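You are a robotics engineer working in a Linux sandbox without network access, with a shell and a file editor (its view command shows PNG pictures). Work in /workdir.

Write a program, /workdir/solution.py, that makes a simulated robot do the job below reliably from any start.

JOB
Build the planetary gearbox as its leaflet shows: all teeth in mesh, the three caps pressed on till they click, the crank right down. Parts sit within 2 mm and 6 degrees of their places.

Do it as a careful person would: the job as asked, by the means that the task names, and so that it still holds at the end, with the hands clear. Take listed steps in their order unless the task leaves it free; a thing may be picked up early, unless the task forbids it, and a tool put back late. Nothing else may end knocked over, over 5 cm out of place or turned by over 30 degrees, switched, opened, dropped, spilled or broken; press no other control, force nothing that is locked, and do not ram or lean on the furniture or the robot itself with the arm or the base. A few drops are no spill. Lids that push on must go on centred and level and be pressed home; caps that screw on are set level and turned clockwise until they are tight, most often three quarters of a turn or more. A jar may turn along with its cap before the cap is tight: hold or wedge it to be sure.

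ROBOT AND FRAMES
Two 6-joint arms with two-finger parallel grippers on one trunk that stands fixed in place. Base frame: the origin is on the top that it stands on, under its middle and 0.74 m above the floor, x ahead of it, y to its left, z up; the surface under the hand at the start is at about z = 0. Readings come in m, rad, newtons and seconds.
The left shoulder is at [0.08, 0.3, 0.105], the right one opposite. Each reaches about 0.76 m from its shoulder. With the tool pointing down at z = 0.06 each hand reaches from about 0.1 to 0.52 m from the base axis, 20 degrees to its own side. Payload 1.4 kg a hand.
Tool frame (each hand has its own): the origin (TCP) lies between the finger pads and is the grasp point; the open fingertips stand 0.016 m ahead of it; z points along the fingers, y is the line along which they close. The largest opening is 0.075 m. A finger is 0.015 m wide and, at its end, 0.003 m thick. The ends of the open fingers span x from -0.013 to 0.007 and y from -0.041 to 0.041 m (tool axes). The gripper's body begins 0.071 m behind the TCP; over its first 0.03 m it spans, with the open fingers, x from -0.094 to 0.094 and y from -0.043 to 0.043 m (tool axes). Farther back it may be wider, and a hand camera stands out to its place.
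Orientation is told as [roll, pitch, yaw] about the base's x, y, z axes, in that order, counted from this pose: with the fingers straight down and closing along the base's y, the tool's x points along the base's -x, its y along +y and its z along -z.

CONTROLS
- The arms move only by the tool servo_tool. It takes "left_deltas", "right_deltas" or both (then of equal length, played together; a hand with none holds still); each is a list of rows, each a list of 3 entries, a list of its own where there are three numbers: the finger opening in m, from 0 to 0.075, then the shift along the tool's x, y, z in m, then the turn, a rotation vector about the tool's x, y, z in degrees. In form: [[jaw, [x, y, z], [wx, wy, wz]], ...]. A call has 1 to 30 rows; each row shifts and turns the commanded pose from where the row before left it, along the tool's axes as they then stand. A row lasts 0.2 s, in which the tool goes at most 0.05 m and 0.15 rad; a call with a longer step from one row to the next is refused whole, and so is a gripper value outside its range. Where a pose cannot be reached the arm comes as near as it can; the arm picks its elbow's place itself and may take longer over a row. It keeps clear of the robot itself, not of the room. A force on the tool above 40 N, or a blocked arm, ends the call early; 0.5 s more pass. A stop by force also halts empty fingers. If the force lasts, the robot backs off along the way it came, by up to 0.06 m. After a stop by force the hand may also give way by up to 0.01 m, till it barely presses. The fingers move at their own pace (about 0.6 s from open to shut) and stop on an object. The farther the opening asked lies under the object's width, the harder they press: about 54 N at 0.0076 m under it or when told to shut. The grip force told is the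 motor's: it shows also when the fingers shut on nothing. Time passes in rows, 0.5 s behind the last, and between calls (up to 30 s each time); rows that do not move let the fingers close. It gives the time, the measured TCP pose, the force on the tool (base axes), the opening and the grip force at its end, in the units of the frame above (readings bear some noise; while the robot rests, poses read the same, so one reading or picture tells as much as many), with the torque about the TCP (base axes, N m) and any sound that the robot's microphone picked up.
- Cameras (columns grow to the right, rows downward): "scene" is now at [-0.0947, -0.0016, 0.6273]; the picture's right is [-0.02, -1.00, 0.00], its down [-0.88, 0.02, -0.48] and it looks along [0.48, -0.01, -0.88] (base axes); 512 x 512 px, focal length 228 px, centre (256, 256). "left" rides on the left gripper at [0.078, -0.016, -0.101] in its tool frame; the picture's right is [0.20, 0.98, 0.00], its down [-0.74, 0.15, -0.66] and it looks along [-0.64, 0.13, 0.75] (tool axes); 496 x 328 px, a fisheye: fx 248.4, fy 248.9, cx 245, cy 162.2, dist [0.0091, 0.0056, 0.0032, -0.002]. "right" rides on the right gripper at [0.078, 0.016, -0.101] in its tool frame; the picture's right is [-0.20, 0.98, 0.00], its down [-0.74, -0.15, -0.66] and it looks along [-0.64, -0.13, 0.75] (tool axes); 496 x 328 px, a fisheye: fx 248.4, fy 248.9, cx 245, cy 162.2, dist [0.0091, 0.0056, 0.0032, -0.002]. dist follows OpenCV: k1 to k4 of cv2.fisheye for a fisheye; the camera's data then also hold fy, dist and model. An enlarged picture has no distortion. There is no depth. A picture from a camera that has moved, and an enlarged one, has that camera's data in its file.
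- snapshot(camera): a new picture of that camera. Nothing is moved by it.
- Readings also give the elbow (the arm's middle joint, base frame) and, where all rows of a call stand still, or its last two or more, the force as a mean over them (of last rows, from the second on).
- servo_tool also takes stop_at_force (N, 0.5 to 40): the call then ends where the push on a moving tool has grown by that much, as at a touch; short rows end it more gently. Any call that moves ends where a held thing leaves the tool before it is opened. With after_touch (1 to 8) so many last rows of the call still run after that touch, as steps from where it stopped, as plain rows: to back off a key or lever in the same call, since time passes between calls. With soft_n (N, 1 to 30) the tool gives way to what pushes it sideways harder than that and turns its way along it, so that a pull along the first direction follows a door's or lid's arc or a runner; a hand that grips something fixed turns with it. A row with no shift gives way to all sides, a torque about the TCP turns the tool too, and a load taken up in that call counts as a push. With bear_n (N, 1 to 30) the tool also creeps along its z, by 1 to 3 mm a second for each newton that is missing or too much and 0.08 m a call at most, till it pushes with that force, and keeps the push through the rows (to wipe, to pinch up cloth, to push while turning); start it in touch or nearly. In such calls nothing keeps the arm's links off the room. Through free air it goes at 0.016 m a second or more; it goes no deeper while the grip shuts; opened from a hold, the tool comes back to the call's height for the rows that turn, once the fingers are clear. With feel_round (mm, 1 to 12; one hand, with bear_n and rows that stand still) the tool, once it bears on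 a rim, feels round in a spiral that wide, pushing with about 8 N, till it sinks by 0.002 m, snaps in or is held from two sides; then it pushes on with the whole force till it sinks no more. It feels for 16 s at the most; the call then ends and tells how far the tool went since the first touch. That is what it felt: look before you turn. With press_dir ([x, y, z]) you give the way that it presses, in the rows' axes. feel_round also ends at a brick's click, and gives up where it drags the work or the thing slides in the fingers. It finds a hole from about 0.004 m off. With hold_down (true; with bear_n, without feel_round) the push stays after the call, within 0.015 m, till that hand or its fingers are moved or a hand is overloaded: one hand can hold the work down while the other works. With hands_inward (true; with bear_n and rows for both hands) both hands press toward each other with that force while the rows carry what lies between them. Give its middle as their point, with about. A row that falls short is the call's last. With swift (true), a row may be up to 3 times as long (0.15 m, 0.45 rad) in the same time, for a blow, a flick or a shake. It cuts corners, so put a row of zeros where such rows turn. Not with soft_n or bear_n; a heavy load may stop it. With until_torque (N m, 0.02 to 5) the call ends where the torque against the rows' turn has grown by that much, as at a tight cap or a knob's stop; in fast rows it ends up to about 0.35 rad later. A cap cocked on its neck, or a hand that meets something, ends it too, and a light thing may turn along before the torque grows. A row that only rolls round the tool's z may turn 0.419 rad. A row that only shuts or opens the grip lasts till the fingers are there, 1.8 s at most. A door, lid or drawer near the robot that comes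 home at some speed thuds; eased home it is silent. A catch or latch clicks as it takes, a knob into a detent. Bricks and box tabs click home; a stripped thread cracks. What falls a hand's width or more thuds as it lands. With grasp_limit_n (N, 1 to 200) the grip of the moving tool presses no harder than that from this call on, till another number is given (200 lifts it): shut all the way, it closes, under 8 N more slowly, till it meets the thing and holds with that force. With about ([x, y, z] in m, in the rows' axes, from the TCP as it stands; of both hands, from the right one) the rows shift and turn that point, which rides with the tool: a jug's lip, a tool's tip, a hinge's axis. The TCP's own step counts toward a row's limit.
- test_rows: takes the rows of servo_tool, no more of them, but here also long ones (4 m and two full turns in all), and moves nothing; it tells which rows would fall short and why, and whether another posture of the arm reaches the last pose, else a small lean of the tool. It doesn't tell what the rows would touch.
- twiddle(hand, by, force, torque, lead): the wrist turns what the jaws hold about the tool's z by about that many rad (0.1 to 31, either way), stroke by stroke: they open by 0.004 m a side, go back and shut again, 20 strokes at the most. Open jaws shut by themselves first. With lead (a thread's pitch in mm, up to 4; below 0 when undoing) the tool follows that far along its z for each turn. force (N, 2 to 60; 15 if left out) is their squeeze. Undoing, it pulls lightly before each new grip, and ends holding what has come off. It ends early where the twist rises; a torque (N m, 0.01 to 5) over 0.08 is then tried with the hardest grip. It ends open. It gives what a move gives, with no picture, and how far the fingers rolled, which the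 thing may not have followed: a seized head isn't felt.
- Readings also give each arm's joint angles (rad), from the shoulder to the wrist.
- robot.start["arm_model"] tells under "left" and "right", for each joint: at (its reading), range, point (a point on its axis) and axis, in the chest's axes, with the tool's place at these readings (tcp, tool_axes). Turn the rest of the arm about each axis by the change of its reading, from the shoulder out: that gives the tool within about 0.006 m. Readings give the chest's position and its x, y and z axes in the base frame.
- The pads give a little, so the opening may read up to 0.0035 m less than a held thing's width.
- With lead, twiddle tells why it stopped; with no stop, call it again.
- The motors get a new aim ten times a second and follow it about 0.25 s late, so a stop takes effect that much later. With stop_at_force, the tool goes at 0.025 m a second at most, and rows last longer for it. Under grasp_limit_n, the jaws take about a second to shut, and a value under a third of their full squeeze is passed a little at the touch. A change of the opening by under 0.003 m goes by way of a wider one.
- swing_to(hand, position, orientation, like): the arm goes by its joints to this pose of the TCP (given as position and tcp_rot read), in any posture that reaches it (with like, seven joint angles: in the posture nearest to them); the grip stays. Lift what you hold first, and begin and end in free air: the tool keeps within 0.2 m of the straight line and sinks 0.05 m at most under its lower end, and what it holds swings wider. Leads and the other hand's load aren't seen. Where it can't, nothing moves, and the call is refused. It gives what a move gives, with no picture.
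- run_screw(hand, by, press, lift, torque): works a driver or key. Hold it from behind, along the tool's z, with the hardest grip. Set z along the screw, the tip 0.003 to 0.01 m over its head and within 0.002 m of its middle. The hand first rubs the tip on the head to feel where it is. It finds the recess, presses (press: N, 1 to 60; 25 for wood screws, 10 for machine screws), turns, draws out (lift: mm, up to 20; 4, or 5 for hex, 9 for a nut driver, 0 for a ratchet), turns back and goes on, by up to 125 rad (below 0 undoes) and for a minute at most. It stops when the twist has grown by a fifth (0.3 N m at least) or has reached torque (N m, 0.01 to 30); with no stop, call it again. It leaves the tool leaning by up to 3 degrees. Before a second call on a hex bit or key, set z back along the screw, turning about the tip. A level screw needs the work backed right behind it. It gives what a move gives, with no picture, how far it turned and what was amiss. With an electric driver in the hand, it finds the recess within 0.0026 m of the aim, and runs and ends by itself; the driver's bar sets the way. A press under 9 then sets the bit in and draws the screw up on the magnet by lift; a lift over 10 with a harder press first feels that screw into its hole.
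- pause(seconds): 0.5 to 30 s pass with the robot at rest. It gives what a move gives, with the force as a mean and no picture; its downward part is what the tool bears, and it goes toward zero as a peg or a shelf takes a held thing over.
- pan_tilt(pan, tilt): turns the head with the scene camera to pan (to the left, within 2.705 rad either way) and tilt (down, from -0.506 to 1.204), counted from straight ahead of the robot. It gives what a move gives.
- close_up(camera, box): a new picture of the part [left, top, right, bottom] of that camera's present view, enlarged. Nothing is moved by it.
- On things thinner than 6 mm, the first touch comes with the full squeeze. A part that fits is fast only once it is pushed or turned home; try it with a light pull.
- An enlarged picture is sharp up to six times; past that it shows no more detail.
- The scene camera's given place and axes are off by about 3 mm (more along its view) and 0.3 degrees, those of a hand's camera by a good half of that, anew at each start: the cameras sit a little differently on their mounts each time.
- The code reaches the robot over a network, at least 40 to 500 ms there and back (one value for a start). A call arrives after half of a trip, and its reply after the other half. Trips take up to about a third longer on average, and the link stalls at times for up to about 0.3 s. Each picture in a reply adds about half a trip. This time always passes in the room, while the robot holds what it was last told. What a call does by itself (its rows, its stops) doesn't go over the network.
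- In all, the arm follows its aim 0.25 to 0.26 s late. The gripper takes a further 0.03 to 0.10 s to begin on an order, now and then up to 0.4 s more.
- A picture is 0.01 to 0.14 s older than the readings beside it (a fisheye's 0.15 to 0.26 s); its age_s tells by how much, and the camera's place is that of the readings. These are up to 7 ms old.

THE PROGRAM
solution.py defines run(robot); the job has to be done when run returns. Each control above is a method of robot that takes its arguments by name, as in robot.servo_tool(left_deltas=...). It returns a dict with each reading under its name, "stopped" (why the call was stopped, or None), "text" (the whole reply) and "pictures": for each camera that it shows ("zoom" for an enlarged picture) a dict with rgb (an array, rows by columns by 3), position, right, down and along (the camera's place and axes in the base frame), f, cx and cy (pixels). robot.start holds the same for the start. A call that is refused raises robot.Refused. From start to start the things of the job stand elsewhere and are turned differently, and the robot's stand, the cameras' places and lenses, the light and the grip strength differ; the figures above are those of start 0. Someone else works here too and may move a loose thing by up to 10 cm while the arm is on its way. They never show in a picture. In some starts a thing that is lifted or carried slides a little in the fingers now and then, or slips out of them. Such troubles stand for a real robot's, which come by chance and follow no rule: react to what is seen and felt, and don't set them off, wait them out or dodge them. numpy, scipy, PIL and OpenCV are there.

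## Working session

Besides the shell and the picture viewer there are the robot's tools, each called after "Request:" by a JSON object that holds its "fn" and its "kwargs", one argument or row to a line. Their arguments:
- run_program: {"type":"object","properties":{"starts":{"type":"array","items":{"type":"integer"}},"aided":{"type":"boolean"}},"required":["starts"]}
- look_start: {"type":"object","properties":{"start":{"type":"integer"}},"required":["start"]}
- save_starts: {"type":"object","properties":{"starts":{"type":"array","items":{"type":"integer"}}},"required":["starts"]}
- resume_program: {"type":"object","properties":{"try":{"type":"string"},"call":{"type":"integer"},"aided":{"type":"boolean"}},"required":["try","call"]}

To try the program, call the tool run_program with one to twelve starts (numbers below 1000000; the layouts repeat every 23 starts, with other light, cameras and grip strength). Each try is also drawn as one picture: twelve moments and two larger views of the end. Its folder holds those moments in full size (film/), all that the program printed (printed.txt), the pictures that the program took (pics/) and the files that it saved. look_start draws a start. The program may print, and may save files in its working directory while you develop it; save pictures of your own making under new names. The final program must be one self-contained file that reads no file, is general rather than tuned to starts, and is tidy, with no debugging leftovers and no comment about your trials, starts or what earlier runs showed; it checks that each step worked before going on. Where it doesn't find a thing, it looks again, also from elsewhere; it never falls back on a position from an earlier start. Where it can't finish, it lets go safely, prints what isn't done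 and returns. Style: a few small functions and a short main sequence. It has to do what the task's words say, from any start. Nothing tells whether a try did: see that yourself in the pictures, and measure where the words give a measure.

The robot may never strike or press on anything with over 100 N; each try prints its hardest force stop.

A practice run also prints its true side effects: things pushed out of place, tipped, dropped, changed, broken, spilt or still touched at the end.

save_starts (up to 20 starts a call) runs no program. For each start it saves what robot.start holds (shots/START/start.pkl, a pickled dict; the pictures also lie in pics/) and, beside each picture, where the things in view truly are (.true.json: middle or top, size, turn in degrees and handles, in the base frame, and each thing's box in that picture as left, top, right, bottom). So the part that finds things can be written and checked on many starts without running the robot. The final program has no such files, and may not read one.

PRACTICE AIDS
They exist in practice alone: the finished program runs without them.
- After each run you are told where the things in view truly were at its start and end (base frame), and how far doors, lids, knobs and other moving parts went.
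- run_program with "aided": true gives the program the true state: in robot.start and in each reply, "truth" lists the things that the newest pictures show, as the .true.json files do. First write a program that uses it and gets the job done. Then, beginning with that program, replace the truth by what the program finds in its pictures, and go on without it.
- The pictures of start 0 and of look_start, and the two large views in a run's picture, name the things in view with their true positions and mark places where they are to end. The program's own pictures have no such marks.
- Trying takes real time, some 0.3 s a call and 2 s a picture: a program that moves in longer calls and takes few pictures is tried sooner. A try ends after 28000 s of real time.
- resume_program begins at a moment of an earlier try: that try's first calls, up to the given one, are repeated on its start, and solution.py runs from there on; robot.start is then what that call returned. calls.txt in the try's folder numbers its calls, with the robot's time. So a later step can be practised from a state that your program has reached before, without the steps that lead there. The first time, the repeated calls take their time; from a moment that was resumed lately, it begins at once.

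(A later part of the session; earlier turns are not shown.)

View /workdir/tmp/a.png

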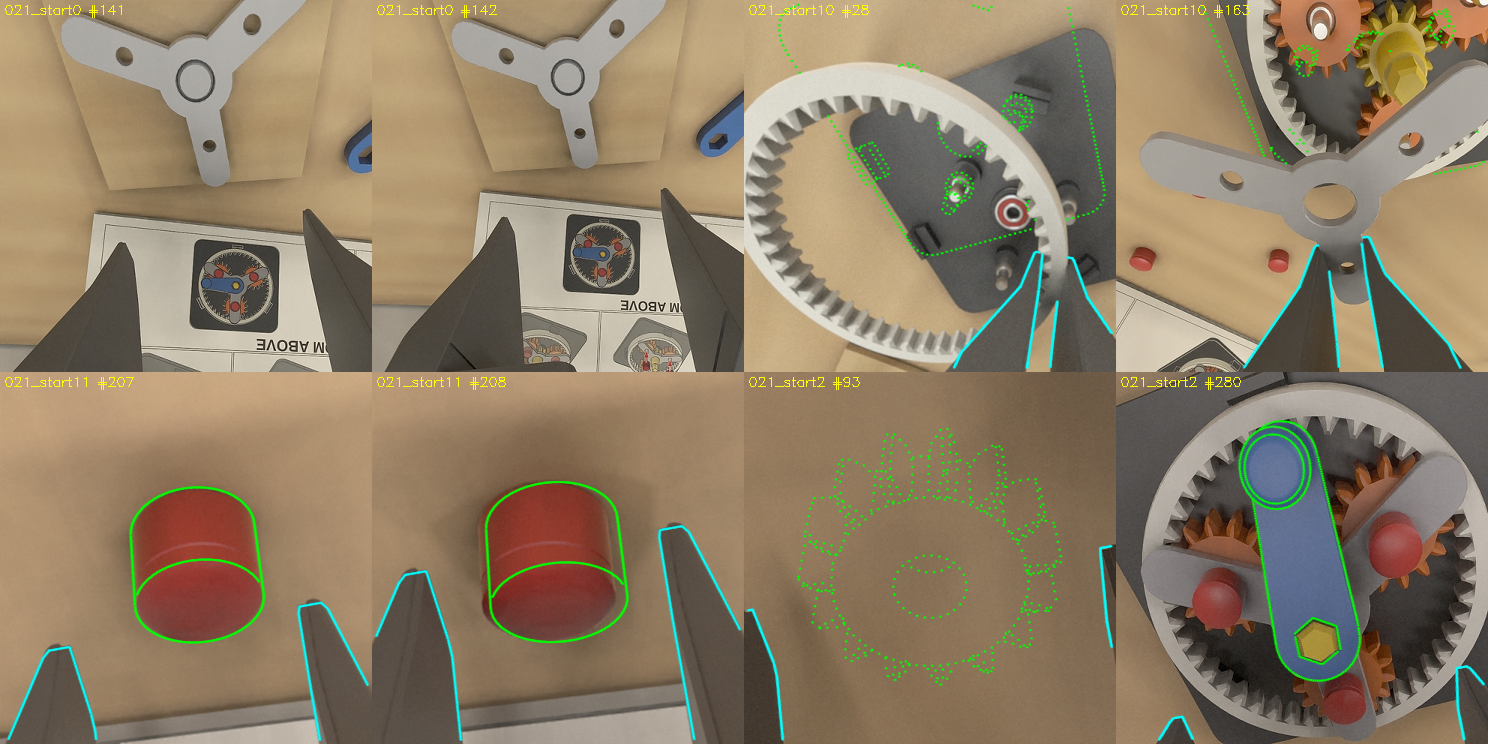

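```bash
cd /workdir && wc -l src/*.py && cat src/10_geometry.py src/25_kinds.py src/30_vision.py
```

```text
   82 src/10_geometry.py
  155 src/20_meshes.py
   52 src/25_kinds.py
  101 src/30_vision.py
   92 src/35_find.py
   36 src/50_kinematics.py
  215 src/55_arm.py
  158 src/60_bench.py
   50 src/65_steps.py
  136 src/70_plan.py
  103 src/80_take.py
  132 src/85_place.py
   55 src/90_main.py
 1367 total
"""Builds the planetary gearbox of the leaflet, steering each part home by the hand cameras."""
from collections import namedtuple
from contextlib import suppress
from itertools import islice

import cv2
import numpy as np
from numpy.linalg import inv, norm, solve
from scipy.spatial import KDTree
from scipy.spatial.transform import Rotation

MM, DEG, TAU = 1e-3, np.pi / 180, 2 * np.pi
UP = np.array([0.0, 0.0, 1.0])


class Trouble(Exception):
    """A step did not go as planned."""


# ---------------------------------------------------------------- poses (4 x 4 matrices)

def frame(p=(0, 0, 0), R=np.eye(3)):
    T = np.eye(4)
    T[:3, :3], T[:3, 3] = R, p
    return T


def turn(vector):
    return frame(R=cv2.Rodrigues(np.array(vector, float))[0])


def rx(a):
    return turn((a, 0, 0))


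def ry(a):
    return turn((0, a, 0))


def rz(a):
    return turn((0, 0, a))


def raised(T, height):
    return frame(height * UP) @ T


def apply(T, points):
    return np.asarray(points) @ T[:3, :3].T + T[:3, 3]


def twist(T):
    return np.r_[T[:3, 3], Rotation.from_matrix(T[:3, :3]).as_rotvec()]


def untwist(v):
    return frame(v[:3]) @ turn(v[3:])


def between(A, B):
    """Shift and turn from A to B, in the outer axes."""
    return np.r_[B[:3, 3] - A[:3, 3], twist(B @ inv(A))[3:]]


def moved(T, step):
    return frame(T[:3, 3] + step[:3], (turn(step[3:]) @ T)[:3, :3])


def tilt(T):
    return np.arccos(np.clip(T[2, 2], -1, 1))


def yaw(T):
    return np.arctan2(T[1, 0] - T[0, 1], T[0, 0] + T[1, 1])


def wrap(a, period=TAU):
    return (a + period / 2) % period - period / 2


def unit(v):
    return v / (norm(v, axis=-1, keepdims=True) + 1e-18)
# ---------------------------------------------------------------- kinds of part

# Where the pads meet a part (mm), the heading of the hand, how far the tips reach past that point, and the width.
Pinch = namedtuple("Pinch", "point heading depth width")


def pinches(point, count, depth, width, headings=(0,), first=0.0):
    angles = first + np.arange(count) * TAU / count
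    return [Pinch(apply(rz(a), point), a + h * DEG, depth, width) for a in angles for h in headings]


class Kind:
    """Shape and colour of a part, how often it repeats in a turn, and where it may be held."""

    def __init__(self, name, mesh, colour, repeats, holds, most_tilt=90, peg=0.0, rest_tilt=0.0):
        self.name, self.mesh, self.colour, self.repeats, self.holds = name, mesh, colour, repeats, holds
        self.most_tilt, self.peg, self.rest_tilt = most_tilt, peg, rest_tilt
        self.points = self.painted = mesh.scatter(2500)
        self.pitch = self.period = TAU / repeats if repeats else 1e-6
        self.middle = self.points.mean(0)
        self.radius = norm(self.points - self.middle, axis=1).max()

    def spins(self, step):
        """Turns about its axis that look different."""
        return np.linspace(0, self.period, max(3, round(self.period / step)) if self.repeats else 1, endpoint=False)


BASE = Kind("base", base_mesh(), "dark", 1, [], 0)
BEARING = Kind("bearing", bearing_mesh(), "red", 0, pinches((0, 0, 5.3), 24, 1.9, 22), peg=18 * MM)
RING = Kind("ring gear", ring_mesh(), "pale", 42, pinches((56.6, 0, 9.5), 21, 4.5, 10.8, (90, -90), TAU / 84), 30)
PLANET = Kind("planet gear", planet_mesh(), "orange", 15, pinches((0, 0, 10.5), 30, 3.5, 41.5, (90,)))
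SUN = Kind("sun gear", sun_mesh(), "yellow", 12, pinches((0, 0, 37), 36, 5, 18), 110, rest_tilt=28 * DEG)
CARRIER = Kind("carrier", carrier_mesh(), "pale", 3, pinches((0, 27, 2.3), 3, 2.6, 18, (90, -90)), 50, 19 * MM)
CAP = Kind("cap", cap_mesh(), "red", 0, pinches((0, 0, 8.5), 24, 4.5, 16), 180)
CRANK = Kind("crank", crank_mesh(), "blue", 1, pinches((0, 0, 5.3), 2, 3.3, 26), 180)
SUN.period = TAU / 6
BEARING.painted = lathe([(r, 7) for r in np.linspace(6.5, 9.3, 6)], 120).reshape(-1, 3)


class Part:
    """A part where it was last seen. Its floor is the height on which it is known to lie flat, if any."""

    def __init__(self, kind, pose, floor=None):
        self.kind, self.pose, self.floor = kind, pose, floor

    @property
    def points(self):
        return apply(self.pose, self.kind.points)

    @property
    def middle(self):
        return apply(self.pose, self.kind.middle)
# ---------------------------------------------------------------- fitting meshes to pictures

Fit = namedtuple("Fit", "pose score length")
NEAR_REACHES, FAR_REACHES = (10, 5, 3, 2), (16, 10, 6, 4, 3, 2)


def camera_pose(picture):
    axes = np.c_[picture["right"], picture["down"], picture["along"]]
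    return frame(picture["position"], Rotation.from_matrix(axes).as_matrix())


def hues(rgb):
    """Logarithms of red over green and of green over blue."""
    return -np.diff(np.log(rgb + np.float32(4)), axis=-1)


class View:
    """A picture without distortion, with its camera's pose and colour cast."""

    def __init__(self, picture, pose, cast=0.0):
        self.rgb, self.pose, self.cast = picture["rgb"].astype(np.float32), pose, cast
        self.f, self.centre = picture["f"], np.array([picture["cx"], picture["cy"]]) - 0.5

    @property
    def inverse(self):
        return inv(self.pose)

    def pixels(self, seen):
        return self.centre + self.f * seen[..., :2] / np.maximum(seen[..., 2:], MM)

    def project(self, pose, points):
        return self.pixels(apply(self.inverse @ pose, points))

    def covers(self, uv, margin=0):
        return ((uv >= margin) & (uv <= len(self.rgb) - 1 - margin)).all(-1)

    def sample(self, uv):
        return cv2.remap(self.rgb, uv.astype(np.float32), None, cv2.INTER_CUBIC, borderMode=cv2.BORDER_REPLICATE)

    def edges_near(self, uv, normals, reach):
        """Offsets along the normals and weights of the three clearest colour steps near each pixel."""
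        steps = np.arange(-reach - 2, reach + 2.1, 0.5)
        line, aside = uv[:, None] + steps[:, None] * normals[:, None], normals[:, None, ::-1] * (1, -1)
        colour = sum(self.sample(line + k * aside) for k in (-1, 0, 1))
        slope = norm(colour[:, 4:] + colour[:, 3:-1] - colour[:, 1:-3] - colour[:, :-4], axis=2) / 9
        a, b, c = slope[:, :-2], slope[:, 1:-1], slope[:, 2:]
        peaks = b * ((b >= a) & (b > c) & (b > 3) & (b > 0.25 * b.max(1, keepdims=True)))
        offsets = steps[3:-3] + 0.25 * (a - c) / np.minimum(a - 2 * b + c, -1e-3)
        best = np.argsort(-peaks, 1)[:, :3]
        weights = np.minimum(peaks / 15, 1) * (peaks / (peaks.max(1, keepdims=True) + 1e-6))**0.8
        return np.take_along_axis(offsets, best, 1), np.take_along_axis(weights, best, 1)


class Match:
    """A mesh's edges in one view, paired with the colour steps near them."""

    def __init__(self, view, pose, points, normals, reach):
        self.view, self.points, self.normals, self.uv = view, points, normals, view.project(pose, points)
        self.offsets, self.weights = view.edges_near(self.uv, normals, reach)

    def equations(self, pose, spread):
        """For each point: its motion with the pose, how many pixels it is off, and its weight."""
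        T = self.view.inverse @ pose
        seen = apply(T, self.points)
        misses = self.offsets - ((self.view.pixels(seen) - self.uv) * self.normals).sum(1, keepdims=True)
        weights = self.weights * np.maximum(1 - (misses / spread)**2, 0)**2
        slant = (self.normals * seen[:, :2]).sum(1) / seen[:, 2]
        shift = self.view.f / seen[:, 2:] * np.c_[self.normals, -slant] @ T[:3, :3]
        return np.c_[shift, np.cross(self.points, shift), misses[np.arange(len(seen)), weights.argmax(1)], weights.max(1)]


def fit(mesh, guess, views, others=(), reaches=NEAR_REACHES, doubt=(0.02, 0.02, 0.02, 0.2, 0.2, 0.2)):
    """The pose near the guess at which the mesh's edges lie on those in the views, and how well (0 to 1)."""
    pose, prior = guess, np.diag(1 / np.square(doubt))
    for k, reach in enumerate(reaches):
        if k % 2 == 0:
            outlines = [(view, *mesh.outline(pose, view, others)) for view in views]
        matches = [Match(view, pose, points, normals, reach) for view, points, normals, _ in outlines if len(points) > 15]
        if not matches:
            return Fit(guess, 0.0, 1e3)
        for spread in reach * np.array([1.8, 1.4, 1.1, 0.9, 0.75]):
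            rows = np.vstack([match.equations(pose, spread) for match in matches])
            J, miss, weight = rows[:, :6], rows[:, 6], rows[:, 7] / spread**2
            step = solve(J.T * weight @ J + prior, J.T @ (weight * miss) + prior @ twist(inv(pose) @ guess))
            pose = pose @ untwist(step)
    return Fit(pose, rows[:, 7].mean(), sum(len(points) * spacing for _, points, _, spacing in outlines))


def slide(mesh, guess, view, others, distance):
    """The guess shifted across the view, by up to a distance, to where most of its edges meet colour steps."""
    points, normals, _ = mesh.outline(guess, view, others, 400)
    depth = (view.inverse @ guess)[2, 3]
    cell = max(2.0, view.f * distance / depth / 20)
    size = int(len(view.rgb) / cell)
    small = cv2.resize(view.rgb, (size, size), interpolation=cv2.INTER_AREA)
    slopes = np.stack([cv2.Sobel(small, -1, 1, 0), cv2.Sobel(small, -1, 0, 1)], -1)
    slopes = np.pad(slopes / np.sqrt((slopes**2).sum((2, 3), keepdims=True) + 60**2), [(21, 21)] * 2 + [(0, 0)] * 2)
    shifts = np.mgrid[-20:21, -20:21].reshape(2, -1).T
    cells = (view.project(guess, points) * size / len(view.rgb)).astype(int) + 21 + shifts[:, None]
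    votes = (np.einsum("spcd,pd->spc", slopes[cells[..., 1], cells[..., 0]], np.float32(normals))**2).sum((1, 2))
    return frame(view.pose[:3, :2] @ shifts[votes.argmax()] * cell * depth / view.f) @ guess
```

```bash
cd /workdir && cat src/35_find.py src/50_kinematics.py src/55_arm.py
```

```text
# ---------------------------------------------------------------- finding parts

LIT_WOOD, SHADED_WOOD = np.array([0.185, 0.31]), np.array([0.22, 0.37])
TABLE_CORNER, TABLE_SIZE = np.array([-0.1, -0.78]), (700, 1360)


def colour_cast(rgb, wood=LIT_WOOD):
    """A camera's colour cast, from the wood of the table in one of its pictures."""
    found, hue = hues(rgb[::3, ::3]).reshape(-1, 2), wood
    for radius in (0.2, 0.15, 0.1, 0.1):
        hue = np.median(np.vstack([hue, found[norm(found - hue, axis=1) < radius]]), axis=0)
    return hue - wood


class Plan:
    """A view laid onto the table's plane, one cell a millimetre."""

    def __init__(self, view):
        self.view = view
        cells = np.dstack([*np.indices(TABLE_SIZE), np.zeros(TABLE_SIZE)]) * MM + (*TABLE_CORNER, 0)
        uv = view.project(frame(), cells)
        rgb = cv2.GaussianBlur(view.sample(uv).clip(0), None, 0.6)
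        a, b = (hues(rgb) - view.cast).transpose(2, 0, 1)
        self.seen = view.covers(uv) & (rgb.sum(2) > 3)
        wood = (abs(a - 0.2) < 0.09) & (abs(b - 0.37) < 0.2) & self.seen
        grey, light = (abs(a) < 0.11) & (abs(b) < 0.18), rgb[..., 1] / np.median(np.r_[150, rgb[wood, 1]])
        self.masks = {"wood": wood, "dark": grey & (light < 0.7), "pale": grey & (light > 0.6),
                      "red": (a > 0.5) & (b < 0.6 * a), "orange": (a > 0.35) & (b > 0.6 * a) & (b < 2 * a),
                      "yellow": (b > 0.7) & (b > 2.6 * a), "blue": (a < -0.15) & (b < -0.2)}

    def blobs(self, kind):
        """Patches of a kind's colour and about its size: where they are, and the mask around them."""
        cell = kind.radius / 12
        _, labels, boxes, _ = cv2.connectedComponentsWithStats(np.uint8(self.masks[kind.colour] & self.seen))
        mask = np.float32(boxes[:, 2:4].max(1) * MM < 4.4 * kind.radius)[labels]
        mask = np.pad(cv2.resize(mask, None, fx=MM / cell, fy=MM / cell, interpolation=cv2.INTER_AREA), 46)
        apart = np.hypot(*np.mgrid[-24:25, -24:25])
        kernel = np.exp(-((apart - 11) / 2.5)**2 if kind is RING else -(apart / 12)**2)
        swell = cv2.filter2D(mask, -1, kernel / kernel.sum())
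        peaks = np.argwhere((swell > 0.04) & (swell == cv2.dilate(swell, np.ones((13, 13)))))
        return [(TABLE_CORNER + (np.array([i, j]) - 45.5) * cell, mask[i - 28:i + 29, j - 28:j + 29]) for i, j in peaks]


def attitudes(kind):
    """Ways in which a part may lie, the upright ones first."""
    upright = [rz(a) for a in kind.spins(10 * DEG)]
    tilts = [t * DEG for t in (15, 30, 50, 70, 90, 110, 135, 160) if t <= kind.most_tilt]
    toppled = [rz(a) @ rx(t) @ rz(s - a) for t in tilts for a in np.arange(18) * TAU / 18 for s in kind.spins(20 * DEG)]
    return upright, toppled + [R @ rx(np.pi) for R in upright if kind.most_tilt == 180]


def shadow(points, eye):
    """Where the rays from a camera through the points meet the table."""
    return eye[:2] + (points[:, :2] - eye[:2]) * (eye[2] / (eye[2] - points[:, 2:]))


def cover(kind, attitude, floor, eye, spot, mask):
    """How well a part's silhouette can be shifted to cover a blob (0 to 1), and the pose at which it does."""
    cell = kind.radius / 12
    pose = raised(attitude, floor - (kind.points @ attitude[2, :3]).min())
    points = apply(pose, kind.painted)
    middle = points.mean(0)
    shift = spot + (eye[:2] - spot) * middle[2] / eye[2] - middle[:2]
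    shape = np.zeros((45, 45), np.float32)
    shape[tuple(((shadow(points + (*shift, 0), eye) - spot) / cell + 22.5).astype(int).clip(0, 44).T)] = 1
    shared = cv2.matchTemplate(mask, shape, cv2.TM_CCORR)
    nearby = cv2.matchTemplate(mask, cv2.dilate(shape, None, iterations=3), cv2.TM_CCORR)
    _, share, _, (j, i) = cv2.minMaxLoc(shared / (shape.sum() + nearby - shared))
    return share, frame((*(shift + cell * np.array([i - 6, j - 6])), 0)) @ pose


def surest_first(fits):
    return sorted(fits, key=lambda f: (0.45 - f.score) * f.length)


def find(kind, plan, others=(), floor=0.0):
    """Every part of a kind that a view shows, the surest first. Upright ones are believed sooner."""
    found, eye, (upright, toppled) = [], plan.view.pose[:3, 3], attitudes(kind)
    for blob in plan.blobs(kind):
        fits, reaches = [], FAR_REACHES if plan.view.f / eye[2] > 2500 else NEAR_REACHES
        for group, lean, favour in ((upright, 0.03, 0.1), (toppled, 0.3, 0)):
            covers = sorted((cover(kind, R, floor + up, eye, *blob) for R in group
                             for up in ((0, 15 * MM) if len(group) < 4 else (0,))), key=lambda c: -c[0])
            for k, (share, guess) in enumerate(covers[:60]):
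                if share < 0.45 + k / 400 or k >= 10 and any(f.score > 0.6 for f in fits):
                    break
                pose, score, length = fit(kind.mesh, guess, [plan.view], others, reaches, (0.01, 0.01, 0.01, lean, lean, 0.3))
                fits.append(Fit(pose, score + favour, length * share))
            if not covers or covers[0][0] < 0.3 or kind is not CAP and any(f.score > 0.76 for f in fits):
                break
        found += [best for best in surest_first(fits)[:1] if best.score > 0.53]
    return surest_first(found)
# ---------------------------------------------------------------- arm kinematics

UPPER_ARM, FOREARM, FOREARM_BEND, WRIST = 0.264, 0.25224, 0.2402, 0.074
SHOULDER_OUT, SHOULDER_UP = 0.02, 0.105
FINGERS_DOWN = ry(np.pi)
WRIST_TO_TOOL = FINGERS_DOWN @ frame((0.044, 0, 0.166))
LOWEST = np.array([-2.55, -1.5, 0.42, -1.51, -1.5, -2.03])
HIGHEST = np.array([2.55, 2.03, 3.02, 1.51, 1.5, 2.03])


def forward(foot, q):
    """Tool pose for the joint angles heading, shoulder, elbow, wrist pitch, wrist roll and spin."""
    fore, pitch = q[1] + q[2] - FOREARM_BEND, q[1] + q[2] + q[3] - np.pi
    out = SHOULDER_OUT + UPPER_ARM * np.sin(q[1]) + FOREARM * np.sin(fore) - WRIST * np.sin(pitch)
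    up = SHOULDER_UP + UPPER_ARM * np.cos(q[1]) + FOREARM * np.cos(fore) - WRIST * np.cos(pitch)
    return frame(foot) @ rz(q[0]) @ frame((out, 0, up)) @ ry(pitch) @ rx(q[4]) @ rz(q[5]) @ WRIST_TO_TOOL


def backward(foot, T):
    """Joint angles for a tool pose; beyond reach the arm comes out straight."""
    W = T @ inv(WRIST_TO_TOOL)
    x, y, z = W[:3, 3] - foot
    heading = np.arctan2(y, x)
    R = rz(-heading) @ W
    pitch, roll, spin = np.arctan2(R[0, 2], R[2, 2]), -np.arcsin(R[1, 2]), np.arctan2(R[1, 0], R[1, 1])
    out, up = np.hypot(x, y) - SHOULDER_OUT + WRIST * np.sin(pitch), z - SHOULDER_UP + WRIST * np.cos(pitch)
    bend = np.arccos(np.clip((out**2 + up**2 - UPPER_ARM**2 - FOREARM**2) / (2 * UPPER_ARM * FOREARM), -1, 1))
    shoulder = np.arctan2(out, up) - np.arctan2(FOREARM * np.sin(bend), UPPER_ARM + FOREARM * np.cos(bend))
    elbow = bend + FOREARM_BEND
    return np.array([heading, shoulder, elbow, pitch + np.pi - shoulder - elbow, roll, spin])


def jacobian(foot, q, point):
    """How a point that rides on the tool shifts and turns with each joint."""
    T = forward(foot, q)
    return np.array([between(frame(point), forward(foot, q + d) @ inv(T) @ frame(point)) for d in 1e-5 * np.eye(6)]).T / 1e-5
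# ---------------------------------------------------------------- moving an arm

OPEN, TRAVEL_HEIGHT = 0.075, 0.105
SLIDING_LAG = np.array([4, 10, 8, 4.5, 6, 6]) * 1e-3
STICKING_LAG = np.array([7, 14, 13, 8, 9, 9]) * 1e-3
STIFFNESS = np.array([80, 80, 80, 10, 10, 10])


def clearance(tool, width, opening, points):
    """How far the fingers, moving between two openings, and the gripper's body stay from the points."""
    x, y, z = apply(inv(tool), points).T / MM
    front, back, inner, outer = (np.interp(z, FINGER[:, 0], FINGER[:, k]) for k in (1, 2, 3, 4))
    fingers = [x - front, 0.74 * (back - x), width / 2 / MM + inner - abs(y), abs(y) - opening / 2 / MM - outer,
               6 * (z - 15.7)]
    body = [abs(x) - 94, abs(y) - 55, z + 71]
    return np.max(fingers, 0).min(initial=99) * MM, np.max(body, 0).min(initial=99) * MM


def overhead(tool):
    return raised(tool, max(0, TRAVEL_HEIGHT - tool[2, 3]))


def eased(*counts):
    """Shares of a way that begins and ends slowly, in more steps than any of the counts."""
    return np.sin(np.linspace(0, TAU / 4, int(max(1, *counts)) + 2)[1:])**2


class Arm:
    """One arm with its hand camera. It learns the offsets of its joints' readings and of their aims."""

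    def __init__(self, robot, side):
        self.robot, self.side, self.sign = robot, side, 1 if side == "left" else -1
        self.foot, self.offset, self.bias = np.array([0.06, 0.3 * self.sign, 0]), np.zeros(6), np.zeros(6)
        self.clicked = False
        self.note(robot.start)
        self.aim, self.swaying, self.jaw, self.lens = self.q, False, OPEN, robot.start["pictures"][side]
        self.mount, self.cast = inv(self.tool) @ camera_pose(self.lens), colour_cast(self.lens["rgb"], SHADED_WOOD)
        J = self.motion(self.tool[:3, 3]) / np.repeat([6 * MM, 0.05], 3)[:, None]
        self.first_doubt = self.doubt = inv(J.T @ J + np.eye(6) / 0.05**2)

    @property
    def tool(self):
        return forward(self.foot, self.q + self.offset)

    def note(self, reply):
        angles = np.delete(reply[self.side + "_joint angles"], 2) - (0, 0, 0, 0, TAU / 4, 0)
        self.q = angles * (-self.sign, 1, 1, 1, self.sign, self.sign)
        self.gap, self.reply = reply[self.side + "_finger_gap"], reply
        self.clicked |= any(sound in str(reply.get("heard")) for sound in ("snap", "click"))

    def motion(self, point):
        return jacobian(self.foot, self.q + self.offset, point)

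    def solve(self, tool):
        return backward(self.foot, tool) - self.offset

    def joints(self, tool):
        """Joint readings for a tool pose, with the fingers leaning outward if the reach asks for it."""
        axis = unit(np.cross(tool[:3, 3] - self.foot, UP))
        for lean in np.arange(0, 45) * DEG:
            q = self.solve(moved(tool, np.r_[0, 0, 0, lean * axis]))
            if q[2] > LOWEST[2] and q[3] < HIGHEST[3]:
                break
        return q.clip(LOWEST, HIGHEST)

    def rows(self, path):
        poses = [forward(self.foot, q) for q in path]
        steps = [twist(inv(A) @ B) for A, B in zip(poses, poses[1:])]
        return [[float(self.jaw), s[:3].tolist(), (s[3:] / DEG).tolist()] for s in steps]

    def reaches(self, tool):
        """Whether the robot's own body leaves room for a pose, and a little to spare."""
        if tool is None or tool[0, 3] > 0.18 and norm(tool[:2, 3] - self.foot[:2]) > 0.19:
            return True
        first, last = self.polar(self.tool), self.polar(overhead(tool))
        there = self.route([first, *(np.r_[w[0], 0.25, w[2:]] for w in (first, last)), last])
        there = [there[int(k)] for k in np.linspace(0, len(there) - 1, 12)]
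        spare = [frame(6 * MM * (d - UP / 2)) @ tool for d in (unit(self.foot - tool[:3, 3]), unit(-tool[:3, 3]))]
        rows = self.rows([self.aim, *there, *map(self.joints, spare)])
        return "fall short" not in self.robot.test_rows(**{self.side + "_deltas": rows})["text"]

    def play(self, aims):
        """Sends the joints through a series of aims."""
        rows = []
        for a, b in zip([self.aim, *aims], aims):
            longest = max(max(norm(shift) / 0.045, norm(spin) / 8) for _, shift, spin in self.rows(np.linspace(a, b, 5)))
            rows += self.rows(np.linspace(a, b, int(4 * longest) + 2))
        self.aim, self.swaying = aims[-1], True
        for k in range(0, len(rows), 30):
            self.note(self.robot.servo_tool(**{self.side + "_deltas": rows[k:k + 30]}))
            if self.reply["stopped"] or "out of reach" in self.reply["text"]:
                self.aim, self.bias = self.q, np.zeros(6)
                raise Trouble(f"the {self.side} arm stopped: {self.reply['stopped'] or 'out of reach'}")

    def follow(self, path, free=True):
        """Goes through a series of joint angles, each joint's aim leading by what its friction holds back."""
        start, path = self.q, np.array(path)
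        way = ((path - np.vstack([[start] * 3, path])[:-3]) / 2e-3).clip(-1, 1)
        lag = (way[-1] * (self.aim - self.bias - start)).clip(SLIDING_LAG, STICKING_LAG)
        self.play([*(path + self.bias + way * lag), path[-1] + self.bias + way[-1] * lag])
        if free:
            self.bias = self.bias + 0.2 * (self.aim - self.q - way[-1] * SLIDING_LAG - self.bias) * (abs(self.q - start) > 8e-3)

    def move(self, goal, pace=0.015, free=True):
        step = between(self.tool, goal)
        self.follow([self.joints(moved(self.tool, step * t)) for t in eased(norm(step[:3]) / pace, norm(step[3:]) / 0.1)], free)

    def settle(self, goal, tolerance):
        """Moves to a pose and corrects until the readings are within the tolerance."""
        for _ in range(5):
            self.move(goal)
            if norm(between(self.tool, goal)[:3]) < tolerance:
                break

    def trim_wrist(self, change, tolerance):
        """Turns the wrist's joints by small angles, each with a run-up and again till it lands within its tolerance."""
        target, way = self.q + np.r_[0, 0, 0, change], np.r_[0, 0, 0, np.sign(change)]
        lead = way * SLIDING_LAG
        for _ in range(4):
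            off = abs(target - self.q) > np.r_[1, 1, 1, tolerance]
            if not (off * way).any():
                break
            back = -way * (STICKING_LAG + 8e-3)
            self.play([target + self.bias + off * d for d in (back, back, 0, lead, lead)])
            lead = lead + 0.5 * off * (target - self.q)

    def dip(self, point, depth):
        """Lowers a point of the tool by the shoulder alone, so that friction keeps the other joints where they are."""
        change = -depth / self.motion(point)[2, 1] * np.eye(6)[1]
        self.follow([self.q + t * change for t in eased(depth / (2 * MM))], free=False)

    def bear(self, point, force, wiggle=0.0):
        """Presses straight down at a point of the tool, rocking the wrist if asked, and eases off again."""
        rest, give = self.q + self.bias, -force * self.motion(point)[2] / STIFFNESS
        rocking = [wiggle * np.array([0, 0, 0, np.sin(a), np.cos(a), 2 * np.sin(0.7 * a)]) for a in range(18 if wiggle else 2)]
        self.play([rest + t * give for t in eased(force / 4)] + [rest + give + r for r in rocking])
        note("bear", np.zeros(6), self)
        self.play([self.q + self.bias + (1 - t) * (self.aim - self.bias - self.q) for t in eased(force / 8)])

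    def rise(self):
        if self.tool[2, 3] < TRAVEL_HEIGHT - 5 * MM:
            self.move(overhead(self.tool))

    def polar(self, tool):
        """Bearing, distance and height of a pose from the foot, with the hand's lean and spin."""
        x, y, z = tool[:3, 3] - self.foot
        hand = rz(-np.arctan2(y, x)) @ tool @ FINGERS_DOWN
        return np.r_[np.arctan2(y, x), np.hypot(x, y), z, twist(hand @ rz(-yaw(hand)))[3:], yaw(hand)]

    def route(self, stations):
        """Joint angles along a way through some polar poses."""
        paces = (0.1, 0.03, 0.03, 0.1, 0.1, 0.1, 0.1)
        way = [a + t * (b - a) for a, b in zip(stations, stations[1:]) for t in eased(*abs(b - a) / paces)]
        return [self.joints(frame(self.foot) @ rz(w[0]) @ frame((w[1], 0, w[2])) @ turn(w[3:6]) @ rz(w[6]) @ FINGERS_DOWN)
                for w in way]

    def sweep(self, goal, obstacles):
        """Swings round the foot to a pose, at a distance that clears the obstacles; long swings are made drawn in."""
        first, last = self.polar(self.tool), self.polar(goal)
        ways = [[first, *(np.r_[w[0], reach, w[2:]] for w in (first, last)), last] for reach in (0.2, 0.25, 0.3)]
        options = []
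        short = abs(last[0] - first[0]) < 0.7 and (min(first[1], last[1]) > 0.18 or abs(last[6] - first[6]) < 0.4)
        for path in map(self.route, [[first, last]] + ways if short else ways):
            room = np.array([min(clearance(forward(self.foot, q + self.offset), 0, self.jaw, obstacles)) for q in path])
            options.append((np.square((min(0.02, room[0], room[-1]) - room).clip(0)).sum(), path))
            if options[-1][0] == 0:
                break
        self.follow(min(options, key=lambda option: option[0])[1])

    def set_jaw(self, opening):
        self.jaw = np.clip(opening, 0, OPEN)
        self.play([self.q + self.bias] * 3)

    def picture(self, points, margin):
        """An enlarged picture of the points from the hand camera."""
        seen = apply(inv(self.tool @ self.mount), points)
        angle = np.arctan2(norm(seen[:, :2], axis=1), seen[:, 2])[:, None]
        uv = self.lens["f"] * angle * unit(seen[:, :2]) + (self.lens["cx"], self.lens["cy"])
        limit = np.array(self.lens["rgb"].shape[1::-1])
        low, high = uv.min(0).clip(0, limit), uv.max(0).clip(0, limit)
        half = np.clip(max(high - low) / 2 + self.lens["f"] * margin / norm(seen.mean(0)), 38, 125)
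        middle = ((low + high) / 2).clip(half, limit - half)
        if self.swaying:
            self.note(self.robot.pause(seconds=0.5))
            self.swaying = False
        return self.robot.close_up(camera=self.side, box=np.r_[middle - half, middle + half].tolist())["pictures"]["zoom"]

    def look(self, points, margin):
        return View(self.picture(points, margin), self.tool @ self.mount, self.cast)

    def fingers(self):
        return finger_mesh(self.gap), self.tool

    def find_own_fingers(self):
        """Corrects the camera's place on the hand by where it sees the fingers."""
        mesh, tool = self.fingers()
        view = self.look(apply(tool, mesh.vertices[mesh.vertices[:, 2] > -0.02]), 12 * MM)
        found = fit(mesh, slide(mesh, tool, view, (), 8 * MM), [view], (), (14, 8, 5, 3, 2), np.repeat([3e-3, 3e-4], 3))
        if found.score > 0.4:
            self.mount = inv(found.pose) @ view.pose
        return found.score > 0.4

    def level_by(self, part):
        """Learns joint offsets from a part just seen that is known to lie flat; gives the correction of all just seen."""
        before = self.tool
        miss = np.r_[part.floor - part.pose[2, 3], np.cross(part.pose[:3, 2], UP)[:2]]
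        noise = np.diag(np.square([8 * MM if part.floor else MM, *[0.35 * MM / part.kind.radius] * 2]))
        H, doubt = self.motion(part.pose[:3, 3])[2:5], self.doubt + 0.03 * self.first_doubt
        trust = inv(H @ doubt @ H.T + noise)
        if miss @ trust @ miss < 50:
            gain = doubt @ H.T @ trust
            self.offset, doubt = self.offset + gain @ miss, 0.97 * (doubt - gain @ H @ doubt)
        self.doubt = doubt
        return self.tool @ inv(before)
```

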